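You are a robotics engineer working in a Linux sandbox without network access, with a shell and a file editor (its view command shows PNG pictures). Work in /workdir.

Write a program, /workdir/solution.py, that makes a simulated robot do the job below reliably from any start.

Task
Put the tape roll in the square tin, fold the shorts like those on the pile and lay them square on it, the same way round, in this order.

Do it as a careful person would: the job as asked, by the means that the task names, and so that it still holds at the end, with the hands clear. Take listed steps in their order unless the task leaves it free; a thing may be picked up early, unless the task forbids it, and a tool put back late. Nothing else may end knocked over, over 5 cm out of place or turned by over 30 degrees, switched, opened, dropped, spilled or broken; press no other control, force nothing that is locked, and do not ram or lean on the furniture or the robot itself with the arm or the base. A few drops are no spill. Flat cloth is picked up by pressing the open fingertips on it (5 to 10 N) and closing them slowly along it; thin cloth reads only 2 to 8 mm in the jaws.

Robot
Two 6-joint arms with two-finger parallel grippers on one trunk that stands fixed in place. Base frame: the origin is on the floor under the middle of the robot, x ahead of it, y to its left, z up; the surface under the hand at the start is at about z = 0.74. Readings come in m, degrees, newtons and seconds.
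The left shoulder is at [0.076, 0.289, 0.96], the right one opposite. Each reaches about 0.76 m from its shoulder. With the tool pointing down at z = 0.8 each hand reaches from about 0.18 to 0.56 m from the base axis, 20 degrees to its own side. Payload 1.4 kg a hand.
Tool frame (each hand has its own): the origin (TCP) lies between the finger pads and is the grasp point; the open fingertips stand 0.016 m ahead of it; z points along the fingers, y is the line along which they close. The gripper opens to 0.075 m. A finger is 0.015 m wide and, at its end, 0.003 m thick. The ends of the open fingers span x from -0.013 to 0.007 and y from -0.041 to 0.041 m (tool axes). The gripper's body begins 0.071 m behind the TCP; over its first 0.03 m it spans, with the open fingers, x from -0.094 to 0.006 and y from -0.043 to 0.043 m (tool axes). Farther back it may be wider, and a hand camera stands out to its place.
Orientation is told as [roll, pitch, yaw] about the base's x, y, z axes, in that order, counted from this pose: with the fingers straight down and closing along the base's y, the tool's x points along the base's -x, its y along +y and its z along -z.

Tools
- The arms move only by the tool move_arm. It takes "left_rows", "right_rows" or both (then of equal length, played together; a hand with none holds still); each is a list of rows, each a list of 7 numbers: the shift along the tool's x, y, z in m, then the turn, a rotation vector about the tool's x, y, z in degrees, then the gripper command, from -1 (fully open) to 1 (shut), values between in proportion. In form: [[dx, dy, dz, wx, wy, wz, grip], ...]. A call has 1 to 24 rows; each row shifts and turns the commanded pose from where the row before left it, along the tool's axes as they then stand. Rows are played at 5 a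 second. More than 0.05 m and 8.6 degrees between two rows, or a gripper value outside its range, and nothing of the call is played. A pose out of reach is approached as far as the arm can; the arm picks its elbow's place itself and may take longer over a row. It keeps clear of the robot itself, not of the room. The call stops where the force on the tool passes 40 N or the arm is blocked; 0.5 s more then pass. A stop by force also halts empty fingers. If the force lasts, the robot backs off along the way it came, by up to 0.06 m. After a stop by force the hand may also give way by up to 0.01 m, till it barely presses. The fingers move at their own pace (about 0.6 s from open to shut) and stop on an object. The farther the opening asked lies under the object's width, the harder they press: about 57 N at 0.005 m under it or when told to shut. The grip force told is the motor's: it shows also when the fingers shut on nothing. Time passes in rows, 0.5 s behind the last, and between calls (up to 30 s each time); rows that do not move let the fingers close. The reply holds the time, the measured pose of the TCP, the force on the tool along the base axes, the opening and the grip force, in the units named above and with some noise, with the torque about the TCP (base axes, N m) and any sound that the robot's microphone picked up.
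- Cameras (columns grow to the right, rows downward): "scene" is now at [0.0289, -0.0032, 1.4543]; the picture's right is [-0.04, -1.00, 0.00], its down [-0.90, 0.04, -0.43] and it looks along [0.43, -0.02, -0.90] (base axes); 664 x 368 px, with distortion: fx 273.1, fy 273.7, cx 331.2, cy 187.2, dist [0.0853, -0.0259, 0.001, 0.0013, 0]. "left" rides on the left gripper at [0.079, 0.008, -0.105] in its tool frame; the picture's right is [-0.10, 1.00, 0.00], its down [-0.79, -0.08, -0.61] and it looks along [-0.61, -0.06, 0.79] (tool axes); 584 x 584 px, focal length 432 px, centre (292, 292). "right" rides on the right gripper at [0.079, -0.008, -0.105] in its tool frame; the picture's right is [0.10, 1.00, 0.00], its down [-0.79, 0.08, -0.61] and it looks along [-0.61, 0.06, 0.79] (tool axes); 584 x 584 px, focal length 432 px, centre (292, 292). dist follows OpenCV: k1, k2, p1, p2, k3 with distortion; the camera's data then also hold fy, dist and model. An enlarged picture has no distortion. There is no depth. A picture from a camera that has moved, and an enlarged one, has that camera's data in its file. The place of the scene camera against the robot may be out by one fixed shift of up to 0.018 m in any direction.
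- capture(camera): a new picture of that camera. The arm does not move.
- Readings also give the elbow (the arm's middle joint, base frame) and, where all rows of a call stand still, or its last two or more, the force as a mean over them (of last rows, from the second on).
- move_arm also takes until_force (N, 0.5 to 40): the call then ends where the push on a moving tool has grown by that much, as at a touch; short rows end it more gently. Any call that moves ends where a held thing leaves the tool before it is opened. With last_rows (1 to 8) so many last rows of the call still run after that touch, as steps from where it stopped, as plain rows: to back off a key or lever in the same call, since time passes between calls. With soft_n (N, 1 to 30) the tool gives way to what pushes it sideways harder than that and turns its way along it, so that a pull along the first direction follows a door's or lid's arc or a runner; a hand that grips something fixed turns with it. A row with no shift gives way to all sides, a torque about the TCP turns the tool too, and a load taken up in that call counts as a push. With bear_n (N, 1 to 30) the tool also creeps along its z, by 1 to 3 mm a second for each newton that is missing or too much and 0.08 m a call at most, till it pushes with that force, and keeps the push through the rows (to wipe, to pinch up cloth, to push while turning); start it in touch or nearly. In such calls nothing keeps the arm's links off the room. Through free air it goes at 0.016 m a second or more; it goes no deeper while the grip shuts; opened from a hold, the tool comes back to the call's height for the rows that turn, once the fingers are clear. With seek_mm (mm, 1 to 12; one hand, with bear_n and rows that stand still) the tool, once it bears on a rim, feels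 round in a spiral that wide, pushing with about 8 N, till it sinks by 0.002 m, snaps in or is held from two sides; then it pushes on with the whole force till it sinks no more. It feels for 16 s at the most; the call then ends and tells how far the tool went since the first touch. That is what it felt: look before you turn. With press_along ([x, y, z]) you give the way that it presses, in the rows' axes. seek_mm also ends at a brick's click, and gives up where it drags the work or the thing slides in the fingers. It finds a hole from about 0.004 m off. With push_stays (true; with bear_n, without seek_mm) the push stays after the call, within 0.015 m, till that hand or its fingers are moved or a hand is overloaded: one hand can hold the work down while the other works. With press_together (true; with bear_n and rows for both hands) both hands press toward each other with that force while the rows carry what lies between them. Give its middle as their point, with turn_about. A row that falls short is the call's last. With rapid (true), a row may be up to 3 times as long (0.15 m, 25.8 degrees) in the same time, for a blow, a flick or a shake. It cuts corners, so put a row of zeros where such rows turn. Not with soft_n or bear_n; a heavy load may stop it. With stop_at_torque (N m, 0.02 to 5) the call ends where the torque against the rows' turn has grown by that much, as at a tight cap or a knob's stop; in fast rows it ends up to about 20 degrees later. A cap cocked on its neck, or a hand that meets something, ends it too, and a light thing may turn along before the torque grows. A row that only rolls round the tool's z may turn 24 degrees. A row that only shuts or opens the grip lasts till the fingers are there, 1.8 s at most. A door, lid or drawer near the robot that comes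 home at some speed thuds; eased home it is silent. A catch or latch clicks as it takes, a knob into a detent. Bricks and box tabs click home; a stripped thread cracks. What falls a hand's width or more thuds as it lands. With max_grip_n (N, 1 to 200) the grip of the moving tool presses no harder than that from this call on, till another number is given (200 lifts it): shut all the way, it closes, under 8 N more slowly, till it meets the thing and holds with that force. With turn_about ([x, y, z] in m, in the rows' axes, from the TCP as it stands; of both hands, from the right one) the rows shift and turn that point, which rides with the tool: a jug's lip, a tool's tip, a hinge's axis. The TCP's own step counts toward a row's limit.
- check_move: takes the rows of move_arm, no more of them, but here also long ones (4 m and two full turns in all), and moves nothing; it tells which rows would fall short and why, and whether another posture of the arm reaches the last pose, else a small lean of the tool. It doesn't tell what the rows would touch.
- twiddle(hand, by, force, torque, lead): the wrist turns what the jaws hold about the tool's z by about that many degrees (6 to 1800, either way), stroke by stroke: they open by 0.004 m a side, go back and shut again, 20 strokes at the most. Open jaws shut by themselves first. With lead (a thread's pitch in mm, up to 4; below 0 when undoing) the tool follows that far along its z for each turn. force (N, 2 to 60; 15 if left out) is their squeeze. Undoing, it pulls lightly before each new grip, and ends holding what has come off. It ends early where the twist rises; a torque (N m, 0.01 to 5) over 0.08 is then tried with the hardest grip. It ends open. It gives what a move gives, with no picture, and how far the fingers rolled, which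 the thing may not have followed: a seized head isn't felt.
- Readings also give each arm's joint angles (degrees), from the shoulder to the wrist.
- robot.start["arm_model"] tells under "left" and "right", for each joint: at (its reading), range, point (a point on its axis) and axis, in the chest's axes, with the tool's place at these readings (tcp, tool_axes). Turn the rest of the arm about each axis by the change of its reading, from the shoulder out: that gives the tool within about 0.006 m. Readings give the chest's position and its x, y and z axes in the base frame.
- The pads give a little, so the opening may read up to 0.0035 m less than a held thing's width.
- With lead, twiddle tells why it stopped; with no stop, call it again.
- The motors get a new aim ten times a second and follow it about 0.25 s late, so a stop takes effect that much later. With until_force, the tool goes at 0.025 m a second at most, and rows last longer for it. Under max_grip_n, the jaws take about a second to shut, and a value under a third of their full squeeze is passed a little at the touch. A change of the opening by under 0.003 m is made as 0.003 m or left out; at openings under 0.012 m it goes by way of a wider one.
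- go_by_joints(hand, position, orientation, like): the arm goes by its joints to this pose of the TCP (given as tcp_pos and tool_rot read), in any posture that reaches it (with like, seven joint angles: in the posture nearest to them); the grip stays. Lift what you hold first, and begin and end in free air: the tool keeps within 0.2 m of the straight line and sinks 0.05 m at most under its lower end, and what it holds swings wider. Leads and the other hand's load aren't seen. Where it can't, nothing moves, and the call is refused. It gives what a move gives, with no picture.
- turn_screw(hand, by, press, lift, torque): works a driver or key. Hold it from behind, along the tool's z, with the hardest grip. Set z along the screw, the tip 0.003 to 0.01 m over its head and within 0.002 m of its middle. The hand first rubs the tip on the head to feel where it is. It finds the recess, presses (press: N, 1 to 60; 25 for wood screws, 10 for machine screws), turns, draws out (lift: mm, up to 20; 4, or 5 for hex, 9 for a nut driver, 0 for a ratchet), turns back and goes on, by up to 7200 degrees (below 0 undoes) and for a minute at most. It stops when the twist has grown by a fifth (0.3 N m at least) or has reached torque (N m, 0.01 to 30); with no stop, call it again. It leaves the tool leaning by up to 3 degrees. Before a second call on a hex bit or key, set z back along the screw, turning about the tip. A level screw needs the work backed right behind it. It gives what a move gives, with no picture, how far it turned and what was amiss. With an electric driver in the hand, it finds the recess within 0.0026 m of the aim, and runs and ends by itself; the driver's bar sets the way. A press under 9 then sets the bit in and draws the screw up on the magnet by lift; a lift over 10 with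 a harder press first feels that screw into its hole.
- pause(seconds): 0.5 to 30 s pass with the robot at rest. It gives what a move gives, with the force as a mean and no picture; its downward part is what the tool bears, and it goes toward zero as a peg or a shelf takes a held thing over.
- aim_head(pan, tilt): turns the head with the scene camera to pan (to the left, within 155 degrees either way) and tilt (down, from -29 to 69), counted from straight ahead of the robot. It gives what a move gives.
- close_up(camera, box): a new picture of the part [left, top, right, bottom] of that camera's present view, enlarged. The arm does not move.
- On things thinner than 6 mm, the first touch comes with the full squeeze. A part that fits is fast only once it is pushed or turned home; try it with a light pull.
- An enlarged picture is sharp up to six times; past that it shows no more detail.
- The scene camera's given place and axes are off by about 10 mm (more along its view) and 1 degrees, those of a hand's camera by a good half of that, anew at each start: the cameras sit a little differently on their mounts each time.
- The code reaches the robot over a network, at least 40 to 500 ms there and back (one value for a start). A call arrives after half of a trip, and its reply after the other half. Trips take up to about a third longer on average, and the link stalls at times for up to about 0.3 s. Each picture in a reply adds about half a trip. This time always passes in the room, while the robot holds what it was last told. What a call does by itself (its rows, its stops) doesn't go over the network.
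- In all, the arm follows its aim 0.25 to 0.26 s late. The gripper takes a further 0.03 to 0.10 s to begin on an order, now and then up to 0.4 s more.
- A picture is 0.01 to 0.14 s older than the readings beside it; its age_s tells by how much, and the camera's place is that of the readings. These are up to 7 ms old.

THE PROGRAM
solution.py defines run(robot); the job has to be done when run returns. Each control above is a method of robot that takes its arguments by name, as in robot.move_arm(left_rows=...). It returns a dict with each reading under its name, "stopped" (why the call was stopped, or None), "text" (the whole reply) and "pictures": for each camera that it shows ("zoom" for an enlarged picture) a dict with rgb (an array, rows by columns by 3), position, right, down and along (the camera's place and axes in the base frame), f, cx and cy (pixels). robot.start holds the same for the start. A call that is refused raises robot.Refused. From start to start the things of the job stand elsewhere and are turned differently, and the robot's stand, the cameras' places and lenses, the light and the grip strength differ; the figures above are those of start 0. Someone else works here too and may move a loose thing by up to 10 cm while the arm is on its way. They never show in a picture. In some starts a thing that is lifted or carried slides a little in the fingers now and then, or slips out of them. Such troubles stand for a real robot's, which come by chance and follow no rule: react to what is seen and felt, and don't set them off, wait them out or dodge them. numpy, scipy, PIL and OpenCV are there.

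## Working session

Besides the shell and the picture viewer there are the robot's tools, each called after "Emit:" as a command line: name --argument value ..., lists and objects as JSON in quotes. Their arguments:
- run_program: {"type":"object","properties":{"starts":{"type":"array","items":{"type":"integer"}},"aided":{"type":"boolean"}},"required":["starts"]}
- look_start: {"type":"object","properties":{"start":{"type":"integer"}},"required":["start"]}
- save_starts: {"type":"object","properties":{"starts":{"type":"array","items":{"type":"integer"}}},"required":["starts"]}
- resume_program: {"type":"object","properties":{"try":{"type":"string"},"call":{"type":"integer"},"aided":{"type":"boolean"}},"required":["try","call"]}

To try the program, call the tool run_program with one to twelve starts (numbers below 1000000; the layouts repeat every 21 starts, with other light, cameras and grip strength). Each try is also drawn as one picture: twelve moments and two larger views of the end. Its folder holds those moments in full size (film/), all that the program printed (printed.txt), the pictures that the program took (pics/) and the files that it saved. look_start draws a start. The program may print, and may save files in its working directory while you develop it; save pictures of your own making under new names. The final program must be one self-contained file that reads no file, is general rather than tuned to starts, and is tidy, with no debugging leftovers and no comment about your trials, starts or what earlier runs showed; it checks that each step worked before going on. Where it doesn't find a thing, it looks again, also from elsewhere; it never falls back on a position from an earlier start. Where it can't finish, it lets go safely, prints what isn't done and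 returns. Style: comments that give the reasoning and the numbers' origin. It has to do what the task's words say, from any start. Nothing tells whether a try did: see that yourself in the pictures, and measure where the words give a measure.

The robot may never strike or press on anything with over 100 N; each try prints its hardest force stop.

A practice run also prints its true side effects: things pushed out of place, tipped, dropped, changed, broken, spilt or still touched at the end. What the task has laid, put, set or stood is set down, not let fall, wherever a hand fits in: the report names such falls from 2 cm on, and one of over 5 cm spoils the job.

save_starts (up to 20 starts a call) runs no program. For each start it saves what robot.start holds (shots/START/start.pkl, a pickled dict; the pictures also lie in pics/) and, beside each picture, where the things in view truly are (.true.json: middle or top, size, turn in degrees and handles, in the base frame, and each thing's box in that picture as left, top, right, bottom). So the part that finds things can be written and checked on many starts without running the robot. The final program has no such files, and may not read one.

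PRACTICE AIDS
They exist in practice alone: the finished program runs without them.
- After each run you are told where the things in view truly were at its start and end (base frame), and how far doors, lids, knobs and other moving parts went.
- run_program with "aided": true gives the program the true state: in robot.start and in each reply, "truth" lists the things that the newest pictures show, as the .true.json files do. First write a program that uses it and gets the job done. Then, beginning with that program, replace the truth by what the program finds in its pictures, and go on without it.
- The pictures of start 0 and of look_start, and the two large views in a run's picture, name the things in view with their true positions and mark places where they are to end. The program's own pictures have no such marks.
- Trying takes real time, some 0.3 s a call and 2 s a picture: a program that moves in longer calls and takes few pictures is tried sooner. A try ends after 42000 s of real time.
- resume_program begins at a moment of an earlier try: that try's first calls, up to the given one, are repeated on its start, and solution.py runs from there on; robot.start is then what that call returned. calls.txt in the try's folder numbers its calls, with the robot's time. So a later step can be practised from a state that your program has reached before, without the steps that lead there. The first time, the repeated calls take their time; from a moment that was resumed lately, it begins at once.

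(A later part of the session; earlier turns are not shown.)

```bash
cd /workdir && ls && ls src dev && wc -l src/* && cat src/a_geometry.py src/b_arms.py
```

```text
dev
log.txt
m0.png
m1.png
pics
runs
shots
solution.py
src
start0
z.png
z2.png
dev:
build.py
calib.py
chain.py
chain2.py
chain3.py
dry.py
dry2.py
e1.py
e2.py
e2b.py
e3.py
hook.py
kin.py
layouts.pkl
lib0.py
lib1.py
loc.py
logs.sh
mont.py
opt.py
opt3.py
own.npy
p1.py
p2.py
p3.py
p4.py
p5.py
p5b.py
p6.py
p7.py
par.npy
par1.npy
par2.npy
piles.py
q1.py
q2.py
q3.py
q4.py
q5.py
q6.py
see1.py
see2.py
t1.py
t2.py
t3.py
t4.py
t5.py
t6.py
tops.py
u1.py
vis.py

src:
a_geometry.py
b_arms.py
c_vision.py
d_job.py
  169 src/a_geometry.py
  107 src/b_arms.py
  296 src/c_vision.py
  291 src/d_job.py
  863 total
"""Put the tape roll in the tin, fold the shorts and lay them on the pile.

The shorts on the pile are folded twice: one leg over the other, then the legs
under the seat, so that the waistband shows on top at the far side. The left
hand makes the first fold in one stroke. For the second, both hands pinch up
the fold line and lift it, so that seat and legs hang side by side, and spread
them on the pile from its far edge toward the robot.

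The scene camera gives the layout. It and the arms' readings are each out by
centimetres, so before every contact the hand's own camera tells where the
fingertips really are against the thing to be touched.

Lengths are in m, angles in degrees, places in the base frame. A pose is
(point, R): the middle of the fingertips' lower edge and the tool's axes.
"""
import re
from itertools import chain

import cv2
import numpy as np
from scipy.ndimage import map_coordinates
from scipy.optimize import least_squares
from scipy.spatial import cKDTree
from scipy.spatial.transform import Rotation

TABLE = 0.74
OPEN = 0.075
Z = np.array([0.0, 0.0, 1.0])
DOWN = np.diag([-1.0, 1.0, -1.0])  # the tool's axes at roll, pitch and yaw 0
SIDE = {"left": 1.0, "right": -1.0}


class Failed(Exception):
    """A step could not be done; the text says why."""


# ------------------------------------------------------------------ geometry

def norm(v):
    return np.linalg.norm(v, axis=-1)


def at(point, z):
    return np.array([point[0], point[1], z], float)


def axes(heading):
    """The level unit vectors along a heading and to the left of it."""
    c, s = np.cos(np.radians(heading)), np.sin(np.radians(heading))
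    return np.array([c, s, 0.0]), np.array([-s, c, 0.0])


def heading_of(v):
    return np.degrees(np.arctan2(v[1], v[0]))


def rot(axis, degrees):
    return Rotation.from_rotvec(np.asarray(axis) / norm(axis) * degrees, degrees=True).as_matrix()


def turn_between(A, B):
    """The rotation vector from axes A to axes B, in A's axes."""
    return Rotation.from_matrix(A.T @ B).as_rotvec(degrees=True)


def slerp(A, B, t):
    return A @ Rotation.from_rotvec(t * turn_between(A, B), degrees=True).as_matrix()


def tool(heading, lean=0.0, roll=0.0):
    """Fingers down, their tips leaning toward a heading, rolled about themselves."""
    return rot(Z, heading) @ rot([0, 1, 0], -lean) @ rot(Z, roll) @ DOWN


def tip(R):
    """From the TCP to the lowest part of the fingers' ends (x -0.013 to 0.007, z 0.016)."""
    return R @ [np.clip(-0.003 - 0.1 * R[2, 0], -0.013, 0.007), 0, 0.016]


# ---------------------------------------------------------------- kinematics

# Link lengths and joint ranges, read off robot.start["arm_model"].
SHOULDER, UPPER_ARM, FOREARM, WRIST, HAND, HAND_OFFSET = 0.02, 0.264, 0.2522, 0.074, 0.1663, 0.044
ELBOW_STRAIGHT = 13.76
LOWEST = np.array([-150, -85, 0, -84, -84, -115])
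HIGHEST = np.array([150, 116, 172, 84, 84, 115])
# Shoulder to wrist is 0.516 with a straight elbow. Plans keep some of that in hand.
EASY, FULL = 0.495, 0.511
STIFFNESS = np.array([80, 80, 80, 20, 20, 20])  # N m/rad: the joints' give under a press


def base(hand):
    return np.array([0.06, 0.3 * SIDE[hand], 0.96])


def bearing(hand, point):
    return heading_of(point - base(hand))


def joints(hand, point, R):
    """The joint angles for a pose, and the stretch from shoulder to wrist that it takes."""
    wrist = point - tip(R) - HAND * R[:, 2] - HAND_OFFSET * R[:, 0] - base(hand)
    out, across = axes(heading_of(wrist))
    sideways = R[:, 2] @ across
    link = R[:, 2] - sideways * across
    link /= norm(link)
    r, h = (wrist - WRIST * link) @ out - SHOULDER, (wrist - WRIST * link)[2]
    stretch, a, b = np.hypot(r, h), UPPER_ARM, FOREARM
    rise = np.arctan2(h, r) + np.arccos(np.clip((a * a + stretch ** 2 - b * b) / (2 * a * stretch), -1, 1))
    bend = np.arccos(np.clip((stretch ** 2 - a * a - b * b) / (2 * a * b), -1, 1))
    q2, q3 = 90 - np.degrees(rise), ELBOW_STRAIGHT + np.degrees(bend)
    q4 = np.degrees(np.arctan2(-link[2], link @ out)) + 90 - q2 - q3
    x = np.cross(across, link)
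    q6 = np.degrees(np.arctan2(np.cross(x, R[:, 0]) @ R[:, 2], x @ R[:, 0]))
    return np.array([heading_of(wrist), q2, q3, q4, np.degrees(np.arcsin(sideways)), q6]), stretch


def pose_at(hand, q):
    out, across = axes(q[0])
    upper, fore, link = (rot(across, -rise) @ out for rise in
                         (90 - q[1], 90 + ELBOW_STRAIGHT - q[1] - q[2], 90 - q[1] - q[2] - q[3]))
    z = np.cos(np.radians(q[4])) * link + np.sin(np.radians(q[4])) * across
    x = rot(z, q[5]) @ np.cross(across, link)
    R = np.column_stack([x, np.cross(z, x), z])
    wrist = base(hand) + SHOULDER * out + UPPER_ARM * upper + FOREARM * fore + WRIST * link
    return wrist + HAND * z + HAND_OFFSET * x + tip(R), R


def reaches(hand, point, R, limit=EASY):
    q, stretch = joints(hand, point, R)
    return stretch <= limit and np.all(q > LOWEST) and np.all(q < HIGHEST)


def leaned(hand, points, R):
    """R with the fingertips leaning outward just enough to reach all the points."""
    across = axes(bearing(hand, points[0]))[1]
    for lean in range(0, 80, 2):
        if all(reaches(hand, p, rot(across, -lean) @ R) for p in points):
            return rot(across, -lean) @ R
    raise Failed(f"the {hand} hand can't reach {np.round(points[0], 2)}")


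def stretched(hand, point, R, limit=EASY):
    """R turned as little as needed toward the arm's own line, or None if nothing reaches."""
    if reaches(hand, point, R, limit):
        return R
    away = point - base(hand)
    straight = tool(bearing(hand, point) - 10 * SIDE[hand],
                    90 + np.degrees(np.arctan2(away[2], norm(away[:2]))), -90 * SIDE[hand])
    turned = (slerp(R, straight, t) for t in np.linspace(0.025, 1, 40))
    return next((Q for Q in turned if reaches(hand, point, Q, limit)), None)


def pitched(hand, point, R, axis, most):
    """R with the fingertips swung forward: less so close to the robot, and more in line with the arm far out."""
    near = (rot(axis, -pitch) @ R for pitch in np.arange(most, 20, -2))
    far = (stretched(hand, point, rot(axis, -most) @ R, limit) for limit in (0.492, 0.497, 0.502, 0.506))
    return next(chain((Q for Q in near if reaches(hand, point, Q, 0.492)), (Q for Q in far if Q is not None)), None)


def pressing(hand, point, R, force):
    """The command that makes the soft arm rest at a pose and press straight down there.

    Aiming straight below the table would also skid and tilt the fingers, since
    the wrist gives four times as easily as the shoulder.
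    """
    q = joints(hand, point, R)[0]
    lever = np.array([pose_at(hand, q + d)[0][2] - pose_at(hand, q - d)[0][2] for d in np.eye(6) / 2])
    return pose_at(hand, q - np.degrees(force * np.degrees(lever) / STIFFNESS))


# -------------------------------------------------------------------- motion

class Arms:
    """Plays paths given in the base frame. A waypoint is (point, R, opening)."""

    def __init__(self, robot):
        self.robot = robot
        self.reply = robot.pause(seconds=0.5)
        self.aim = {h: (*self.pose(h), OPEN if self.width(h) > 0.06 else 0.0) for h in SIDE}

    def pose(self, hand):
        R = Rotation.from_euler("xyz", self.reply[hand + "_tool_rot"], degrees=True).as_matrix() @ DOWN
        return self.reply[hand + "_tcp_pos"] + tip(R), R

    def width(self, hand):
        return self.reply[hand + "_width"]

    def rows(self, paths, speed):
        """Cuts the paths into steps that move_arm takes: [(index, {hand: (row, waypoint)})]."""
        steps, last = [], dict(self.aim)
        for index, goals in enumerate(zip(*paths.values())):
            legs = {h: (last[h], goal) for h, goal in zip(paths, goals)}
            count = 1 + int(max(max(norm(q - tip(Q) - p + tip(R)) / 0.0495, norm(turn_between(R, Q)) / 8.5)
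                                for (p, R, _), (q, Q, _) in legs.values()) / speed)
            for t in np.arange(1, count + 1) / count:
                step = {}
                for h, ((p, R, _), (q, Q, opening)) in legs.items():
                    way, before, S = q - tip(Q) - p + tip(R), last[h][1], slerp(R, Q, t)
                    last[h] = (p - tip(R) + t * way + tip(S), S, opening)
                    row = [*before.T @ way / count, *turn_between(before, S), np.clip(1 - 2 * opening / OPEN, -1, 1)]
                    step[h] = ([round(float(x), 6) for x in row], last[h])
                steps.append((index, step))
        return steps

    def play(self, paths, cloth=False, **options):
        """Plays the hands' paths together and tells whether they ran to their end.

        Cloth that settles in the jaws is reported as having left them, so with
        cloth such a stop is played through; the caller checks the opening.
        """
        def eased(hand, point, R, opening):
            for short in np.arange(0, 0.08, 0.005):
                nearer = point - short * axes(bearing(hand, point))[0]
                Q = stretched(hand, nearer, R, FULL)
                if Q is not None:
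                    return nearer, Q, opening
            return point, R, opening

        paths = {h: [eased(h, *w) for w in path] for h, path in paths.items()}
        for _ in range(12):
            steps = self.rows(paths, 3 if options.get("rapid") else 1)
            batch = steps[:24]
            self.reply = self.robot.move_arm(**{h + "_rows": [s[h][0] for _, s in batch] for h in paths}, **options)
            stop = self.reply["stopped"] or next((k for k in self.reply if "out of reach" in k), None)
            if stop:
                row = re.search(r"row (\d+)", stop)
                index, step = batch[min(int(row.group(1)), len(batch)) - 1 if row else 0]
                self.aim.update({h: (*self.pose(h), step[h][1][2]) for h in paths})
                if not (cloth and "left the tool" in stop):
                    return False
            else:
                self.aim.update({h: batch[-1][1][h][1] for h in paths})
                if len(steps) == len(batch):
                    return True
                index = steps[24][0]
            paths = {h: path[index:] for h, path in paths.items()}
        return False

    def go(self, goals, step=0.04, **options):
        """Straight lines to a waypoint for each hand, in rows of the given length."""
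        count = 1 + int(max(norm(goal[0] - self.aim[h][0]) for h, goal in goals.items()) / step)
        return self.play({h: [(self.aim[h][0] + t * (p - self.aim[h][0]), slerp(self.aim[h][1], R, t), opening)
                              for t in np.arange(1, count + 1) / count]
                          for h, (p, R, opening) in goals.items()}, **options)

    def shift(self, hands, by, **options):
        return self.go({h: (self.aim[h][0] + by, *self.aim[h][1:]) for h in hands}, **options)

    def grip(self, hands, *openings, **options):
        return self.play({h: [(*self.aim[h][:2], w) for w in openings] for h in hands}, **options)

    def travel(self, goals):
        """A quick way through free air. Even steps of the joints keep within their ranges."""
        ends = {h: (joints(h, *self.aim[h][:2])[0], joints(h, *goal[:2])[0]) for h, goal in goals.items()}
        count = 1 + int(max(np.max(abs(b - a) / [9, 11, 15, 18, 18, 22]) for a, b in ends.values()))
        paths = {h: [] for h in goals}
        for h, (a, b) in ends.items():
            start, end = self.aim[h][0], goals[h][0]
            for t in np.arange(1, count) / count:
                q = a + t * (b - a)
                arch = min(0.06, 0.3 * norm((end - start)[:2])) * np.sin(np.pi * t)
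                while pose_at(h, q)[0][2] < min(start[2] + t * (end[2] - start[2]) + arch, 0.92) and q[1] > LOWEST[1]:
                    q[1] -= 1
                paths[h].append((*pose_at(h, q), goals[h][2]))
            paths[h].append(goals[h])
        return self.play(paths, rapid=True)

    def park(self, hands=SIDE):
        """Swings the open hands up and outward, out of the scene camera's view of the table."""
        goals = {h: (at(base(h) + 0.3 * axes(75 * SIDE[h])[0], 0.99), tool(75 * SIDE[h], 10), OPEN) for h in hands}
        goals = {h: goal for h, goal in goals.items() if norm(goal[0] - self.aim[h][0]) > 0.02}
        if goals and not self.travel(goals):
            for h in goals:
                self.shift([h], 0.05 * Z)
                self.travel({h: goals[h]})
```

```bash
cd /workdir && cat src/c_vision.py
```

```text
# -------------------------------------------------------------------- vision

LENGTH = 0.473  # of the shorts, from the waist edge to the hems
CELL = 0.002  # of a top view: a little finer than the scene camera's pixels on the table


def project(pic, points):
    d = np.asarray(points, float) - pic["position"]
    depth = np.maximum(d @ pic["along"], 1e-3)
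    x, y = d @ pic["right"] / depth, d @ pic["down"] / depth
    if "dist" in pic:
        k1, k2, p1, p2, k3 = pic["dist"]
        r2 = np.minimum(x * x + y * y, 2.5)  # outside the picture the polynomial would fold back
        s = 1 + k1 * r2 + k2 * r2 ** 2 + k3 * r2 ** 3
        x, y = x * s + 2 * p1 * x * y + p2 * (r2 + 2 * x * x), y * s + p1 * (r2 + 2 * y * y) + 2 * p2 * x * y
    return np.stack([pic["f"] * x + pic["cx"], pic.get("fy", pic["f"]) * y + pic["cy"]], -1)


def ground(pic, pixels, z):
    """Where the rays through pixels of an undistorted picture meet the height z."""
    x, y = ((pixels - [pic["cx"], pic["cy"]]) / pic["f"]).T
    rays = pic["along"] + np.outer(x, pic["right"]) + np.outer(y, pic["down"])
    return pic["position"] + rays * ((z - pic["position"][2]) / np.minimum(rays[:, 2], -1e-3))[:, None]


def moved(pic, shift, turn=(0, 0, 0), about=(0, 0, 0)):
    """The picture with its camera shifted, and turned (in radians) about a point."""
    Q = Rotation.from_rotvec(turn).as_matrix()
    return {**pic, "position": about + Q @ (np.asarray(pic["position"]) - about) + shift,
            **{k: Q @ pic[k] for k in ("right", "down", "along")}}


def channels(rgb):
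    return np.moveaxis(cv2.GaussianBlur(np.asarray(rgb, np.float32), (0, 0), 0.8), -1, 0)


def blue(rgb):
    """Cloth. The colour tests are ratios, for any light, with a floor against grain."""
    r, g, b = channels(rgb)
    return np.uint8(b - np.maximum(r, g) > 7 + 0.11 * b)


def red(rgb):
    r, g, b = channels(rgb)
    return np.uint8(r - np.maximum(g, b) > 8 + 0.3 * r)


def square(size):
    return np.ones((size, size), np.uint8)


class TopView:
    """A picture redrawn from above, as if all in it lay at the height z."""

    def __init__(self, pic, z, low=(0.05, -0.7), high=(1.05, 0.8)):
        self.low = np.array(low[:2])
        X, Y = np.meshgrid(np.arange(low[0], high[0], CELL), np.arange(low[1], high[1], CELL))
        pixels = np.float32(project(pic, np.stack([X, Y, np.full_like(X, z)], -1)))
        self.seen = cv2.remap(pic.get("free", np.ones(pic["rgb"].shape[:2], np.uint8)), pixels, None, cv2.INTER_NEAREST)
        self.rgb = cv2.remap(np.float32(pic["rgb"]), pixels, None, cv2.INTER_LINEAR)

    def cell(self, points):
        return (np.asarray(points)[..., :2] - self.low) / CELL

    def place(self, cells):
        xy = self.low + np.asarray(cells, float) * CELL
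        return np.concatenate([xy, np.zeros_like(xy[..., :1])], -1)


def find_tape(pic, **region):
    """The middle of the red ring, 0.05 across and 0.019 high, or None."""
    view = TopView(pic, TABLE + 0.01, **region)
    rings = cv2.findContours(red(view.rgb), cv2.RETR_EXTERNAL, cv2.CHAIN_APPROX_NONE)[0]
    found = []
    for ring in rings:
        m = cv2.moments(cv2.convexHull(ring))
        area = m["m00"] * CELL ** 2  # 0.002 from above, more with its side in view
        if 0.0012 < area < 0.0045 and cv2.minEnclosingCircle(ring)[1] * CELL < 0.045:
            found.append((abs(area - 0.0025), view.place([m["m10"] / m["m00"], m["m01"] / m["m00"]])))
    return min(found, key=lambda f: f[0])[1] if found else None


def find_tin(pic, least, **region):
    """The middle and heading of the tin, or None.

    Its colour is much like the table's, so it is found by its rim: four edges
    in a square of 0.108, 0.03 up, round a plain floor. Four clear edges score 1.
    """
    view = TopView(pic, TABLE + 0.03, **region)
    usable = cv2.erode(view.seen & ~(blue(view.rgb) | red(view.rgb)), square(7))
    gy, gx = np.gradient(np.log(channels(view.rgb)[0] + 15) / 0.05)
    X, Y = np.meshgrid(*[np.arange(-40, 41) * CELL] * 2)

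    def mean(contrast, where):
        return cv2.filter2D(np.float32(np.tanh(np.maximum(contrast, 0)) * usable), -1,
                            np.float32(where / where.sum()), borderType=cv2.BORDER_CONSTANT).clip(0)

    clutter = mean(np.hypot(gx, gy), np.hypot(X, Y) < 0.03)
    best = None
    for heading in range(-45, 45, 5):
        sides = [mean(abs(c * gx + s * gy) - abs(c * gy - s * gx),
                      (abs(c * X + s * Y - 0.054) < 0.0026) & (abs(c * Y - s * X) < 0.046))
                 for c, s, _ in (axes(heading + a)[0] for a in (0, 90, 180, 270))]
        _, score, _, cell = cv2.minMaxLoc(np.mean(np.sqrt(sides), axis=0) ** 2 - 0.5 * clutter)
        if score > least:
            least, best = score, (view.place(cell), heading)
    return best


class Cloth:
    """A patch of cloth in a scene picture, taken as an upright slab between two heights."""

    def __init__(self, view, contour, levels):
        self.view, self.levels = view, levels
        self.outline = view.place(contour[:, 0])
        self.middle = self.outline.mean(axis=0)
        self.area = cv2.contourArea(contour) * CELL ** 2
        self.mask = mask = cv2.drawContours(np.zeros_like(view.seen), [contour], 0, 1, -1)
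        outside, inside = (cv2.distanceTransform(m, cv2.DIST_L2, cv2.DIST_MASK_PRECISE) for m in (1 - mask, mask))
        self.field = cv2.GaussianBlur(outside - inside, (0, 0), 1.0) * CELL

    def distance(self, points):
        """How far the points lie outside the outline; below 0 inside."""
        return map_coordinates(self.field, self.view.cell(points).T[::-1], order=1, mode="nearest")


def cloths(pic, low, high):
    """The garments in a scene picture, from left to right, for edges this far above the table."""
    views = [TopView(pic, TABLE + z) for z in (low, high)]
    mask = cv2.morphologyEx(blue(views[0].rgb) & blue(views[1].rgb), cv2.MORPH_OPEN, square(3))
    found = [Cloth(views[0], c, (TABLE + low, TABLE + high))
             for c in cv2.findContours(mask, cv2.RETR_EXTERNAL, cv2.CHAIN_APPROX_NONE)[0]
             if cv2.contourArea(c) * CELL ** 2 > 0.04]  # folded shorts cover 0.07 square metres
    return sorted(found, key=lambda c: -c.middle[1])


def edge(outline, out, start, end):
    """A point on the outline's side that faces `out`, between two fractions of its breadth, and its normal."""
    along = outline @ np.cross(Z, out)
    cuts = along.min() + np.ptp(along) * np.linspace(start, end, 16)
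    strips = (outline[(along >= a) & (along <= b)] for a, b in zip(cuts, cuts[1:]))
    points = np.array([strip[np.argmax(strip @ out)] for strip in strips if len(strip)])
    dx, dy, x, y = cv2.fitLine(np.float32(points[:, :2] * 1000), cv2.DIST_HUBER, 0, 0.01, 0.001)[:, 0]
    normal = np.array([dy, -dx, 0], float)
    return np.array([x, y, 0]) / 1000, normal * np.sign(normal @ out)


class Frame:
    """Level axes that lie with a garment: u toward the waistband, v to the left."""

    def __init__(self, cloth, origin, heading):
        self.cloth, self.origin, self.heading = cloth, origin, heading
        self.u, self.v = axes(heading)

    def point(self, u, v, z=TABLE):
        return at(self.origin + u * self.u + v * self.v, z)

    def coordinates(self, points):
        return (points - self.origin) @ self.u, (points - self.origin) @ self.v


def pile_frame(cloth):
    """From the pile's near left corner, where its two folds meet.

    The heading comes from the left and far sides: the near one also shows the lower pair.
    """
    outline = cloth.outline
    u, v = axes(min(range(-44, 45), key=lambda a: np.prod(np.ptp(outline @ np.transpose(axes(a)), axis=0))))
    near, (left, to_left), (_, ahead) = edge(outline, -u, 0.1, 0.8)[0], edge(outline, v, 0.15, 0.85), edge(outline, u, 0.5, 0.92)
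    heading = (heading_of(to_left) - 90 + heading_of(ahead)) / 2
    u, v = axes(heading)
    return Frame(cloth, (near @ u) * u + (left @ v) * v, heading)


def shorts_frame(cloth):
    """From the middle of the flat shorts' waist edge, along the line that they are symmetric about."""
    outline = cloth.outline
    waist, ahead = edge(outline, axes(0)[0], 0.38, 0.62)
    upper = outline[(waist - outline) @ ahead < 0.4][::3]  # the robot's own plate may hide the hems
    tree = cKDTree(outline)

    def mismatch(x):
        v = axes(x[0])[1]
        return tree.query(upper - 2 * np.outer(upper @ v - x[1], v))[0]

    across = upper @ axes(heading_of(ahead))[1]
    heading, middle = least_squares(mismatch, [heading_of(ahead), (across.max() + across.min()) / 2],
                                    x_scale=[1, 0.005], loss="soft_l1", f_scale=0.003).x
    u, v = axes(heading)
    top = outline[(abs(outline @ v - middle) < 0.15) & (outline @ u > np.max(outline @ u) - 0.04)]
    return Frame(cloth, np.median(top @ u) * u + middle * v, heading)


def with_hems(cloth, shorts):
    """The shorts' patch, with the legs continued to their full length where the robot's dark plate hides them."""
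    view = cloth.view
    bright = channels(view.rgb).min(axis=0)
    hidden = np.uint8(bright < 0.5 * np.median(bright[cv2.dilate(cloth.mask, square(21)) > cloth.mask]))
    hidden = cv2.dilate(cv2.morphologyEx(hidden & ~blue(view.rgb), cv2.MORPH_OPEN, square(11)), square(9))
    rows, columns = np.indices(hidden.shape)
    u, v = shorts.coordinates(view.place(np.stack([columns, rows], -1)))
    mask = cloth.mask.copy()
    strips = np.round(v / CELL)
    legs = np.unique(strips[(mask > 0) & (cv2.dilate(hidden, square(7)) > 0)])
    mask[(hidden > 0) & np.isin(strips, legs) & (u > -LENGTH) & (u < -LENGTH / 2)] = 1
    return Cloth(view, max(cv2.findContours(mask, cv2.RETR_EXTERNAL, cv2.CHAIN_APPROX_NONE)[0], key=len), cloth.levels)


def mount_error(pic, point, R):
    """How far a hand's camera sits from its given place (tool axes), or None.

    It is the shift that puts the open fingertips where they show against cloth.
    """
    tips = np.array([point - tip(R) + R @ [0.007, y, 0.016] for y in (-0.039, 0.039)])
    bright = channels(pic["rgb"]).max(axis=0)
    cloth = cv2.medianBlur(blue(pic["rgb"]), 5)
    if not cloth.any():
        return None
    dark = cv2.morphologyEx(np.uint8(bright < np.median(bright[cloth > 0])) & ~cloth, cv2.MORPH_OPEN, square(7))
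    seen = []
    for corner in project(pic, tips).astype(int) - 80:  # a centimetre of error is about 30 pixels
        _, labels, stats, _ = cv2.connectedComponentsWithStats(dark[corner[1]:corner[1] + 200, corner[0]:corner[0] + 160])
        if len(stats) < 2:
            return None
        rows, columns = np.nonzero(labels == 1 + np.argmax(stats[1:, cv2.CC_STAT_AREA]))
        seen.append(corner + [columns[rows < rows.min() + 4].mean(), rows.min() - 1])
    fit = least_squares(lambda d: (project(moved(pic, R @ d), tips) - seen).ravel(), np.zeros(3), x_scale=0.01)
    return fit.x if abs(fit.fun).max() < 8 else None


def free_view(pic, point, R, opening):
    """The part of a hand's picture that its fingers and its body leave free."""
    def pixels(corners):
        return project(pic, point - tip(R) + np.array(corners) @ R.T).astype(np.int32)

    free = np.zeros(pic["rgb"].shape[:2], np.uint8)
    free[4:pixels([[0.006, 0, -0.045]])[0, 1], 4:-4] = 1
    finger = np.array([[0.007, 0.037, 0.016], [0.007, 0.042, 0.016], [-0.013, 0.036, 0.016],
                       [-0.05, 0.034, -0.06], [0.007, 0.066, -0.045]]) - [0, (OPEN - opening) / 2, 0]
    for side in (-1, 1):
        hull = cv2.convexHull(pixels(finger * [1, side, 1]))
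        cv2.polylines(cv2.fillPoly(free, [hull], 0), [hull], True, 0, 30)
    return free


def locate(pic, point, R, garments):
    """Where the fingertips, read at `point`, lie among the scene picture's garments, or None.

    The hand is shifted and turned till the cloth's edges in its picture fall on their outlines.
    """
    cloth = cv2.medianBlur(blue(pic["rgb"]), 7)
    if cloth.sum() < 2000:
        return None
    bright = channels(pic["rgb"]).max(axis=0)
    # The gaps between layers are too dark to show a colour.
    dark = bright < 0.5 * np.median(bright[cloth > 0])
    cloth |= cv2.morphologyEx(cloth, cv2.MORPH_CLOSE, square(31)) & dark
    patches = cv2.connectedComponents(1 - cloth)[1]
    cloth |= (np.bincount(patches.ravel(), dark.ravel() - 0.9) > 0)[patches]
    free = pic["free"]

    def sample(mask, spacing):
        """Pixels evenly spaced on the table. Slant (the cloth's height) and distance make them less sure."""
        pixels = np.argwhere(mask)[:, ::-1]
        places = ground(pic, pixels, TABLE)
        far = norm(places - point)
        slant = norm((places - pic["position"])[:, :2]) / (pic["position"][2] - TABLE)
        keep = np.unique(np.round(places / spacing) @ [1e5, 1, 0], return_index=True)[1]
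        keep = keep[far[keep] < 0.22]
        return pixels[keep], 1 / (0.0015 + 0.002 * slant + 0.005 * far)[keep]

    spread = np.array([0.02, 0.02, 0.005, 0.04, 0.04, 0.06])  # the likely errors, in m and radians

    def distance(error, pixels):
        camera = moved(pic, *np.split(error * spread, 2), point)
        return np.min([g.distance(ground(camera, pixels, z)) for g in garments for z in g.levels], axis=0)

    (area, area_weight), (rim, weight) = sample(free, 0.012), sample((cv2.dilate(cloth, square(3)) - cloth) & free, 0.005)
    if len(rim) < 25:
        return None
    sign = np.where(cloth[area[:, 1], area[:, 0]], 1, -1)
    steps = np.arange(-3, 3.1, 0.5)
    guess = min((np.array([x, y, 0, 0, 0, 0]) for x in steps for y in steps),
                key=lambda error: np.clip(distance(error, area) * sign, 0, 0.01) @ area_weight + error @ error)

    def misfit(error):
        """Neighbours on an edge err alike, so each counts half; the arctangent mutes strays."""
        return np.r_[np.arctan(distance(error, rim) * weight / 2), error]

    fit = min((least_squares(misfit, guess + [x, y, 0, 0, 0, 0], max_nfev=25) for x in (-1.5, 0, 1.5) for y in (-1, 0, 1)),
              key=lambda f: f.cost)
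    fitting = np.mean(abs(distance(fit.x, rim) * weight) < 1.5)
    doubt = np.sqrt(np.diag(np.linalg.inv(fit.jac.T @ fit.jac))) * spread  # large along a lone straight edge
    return point + (fit.x * spread)[:3] if fitting > 0.75 and doubt[:2].max() < 0.009 else None
```

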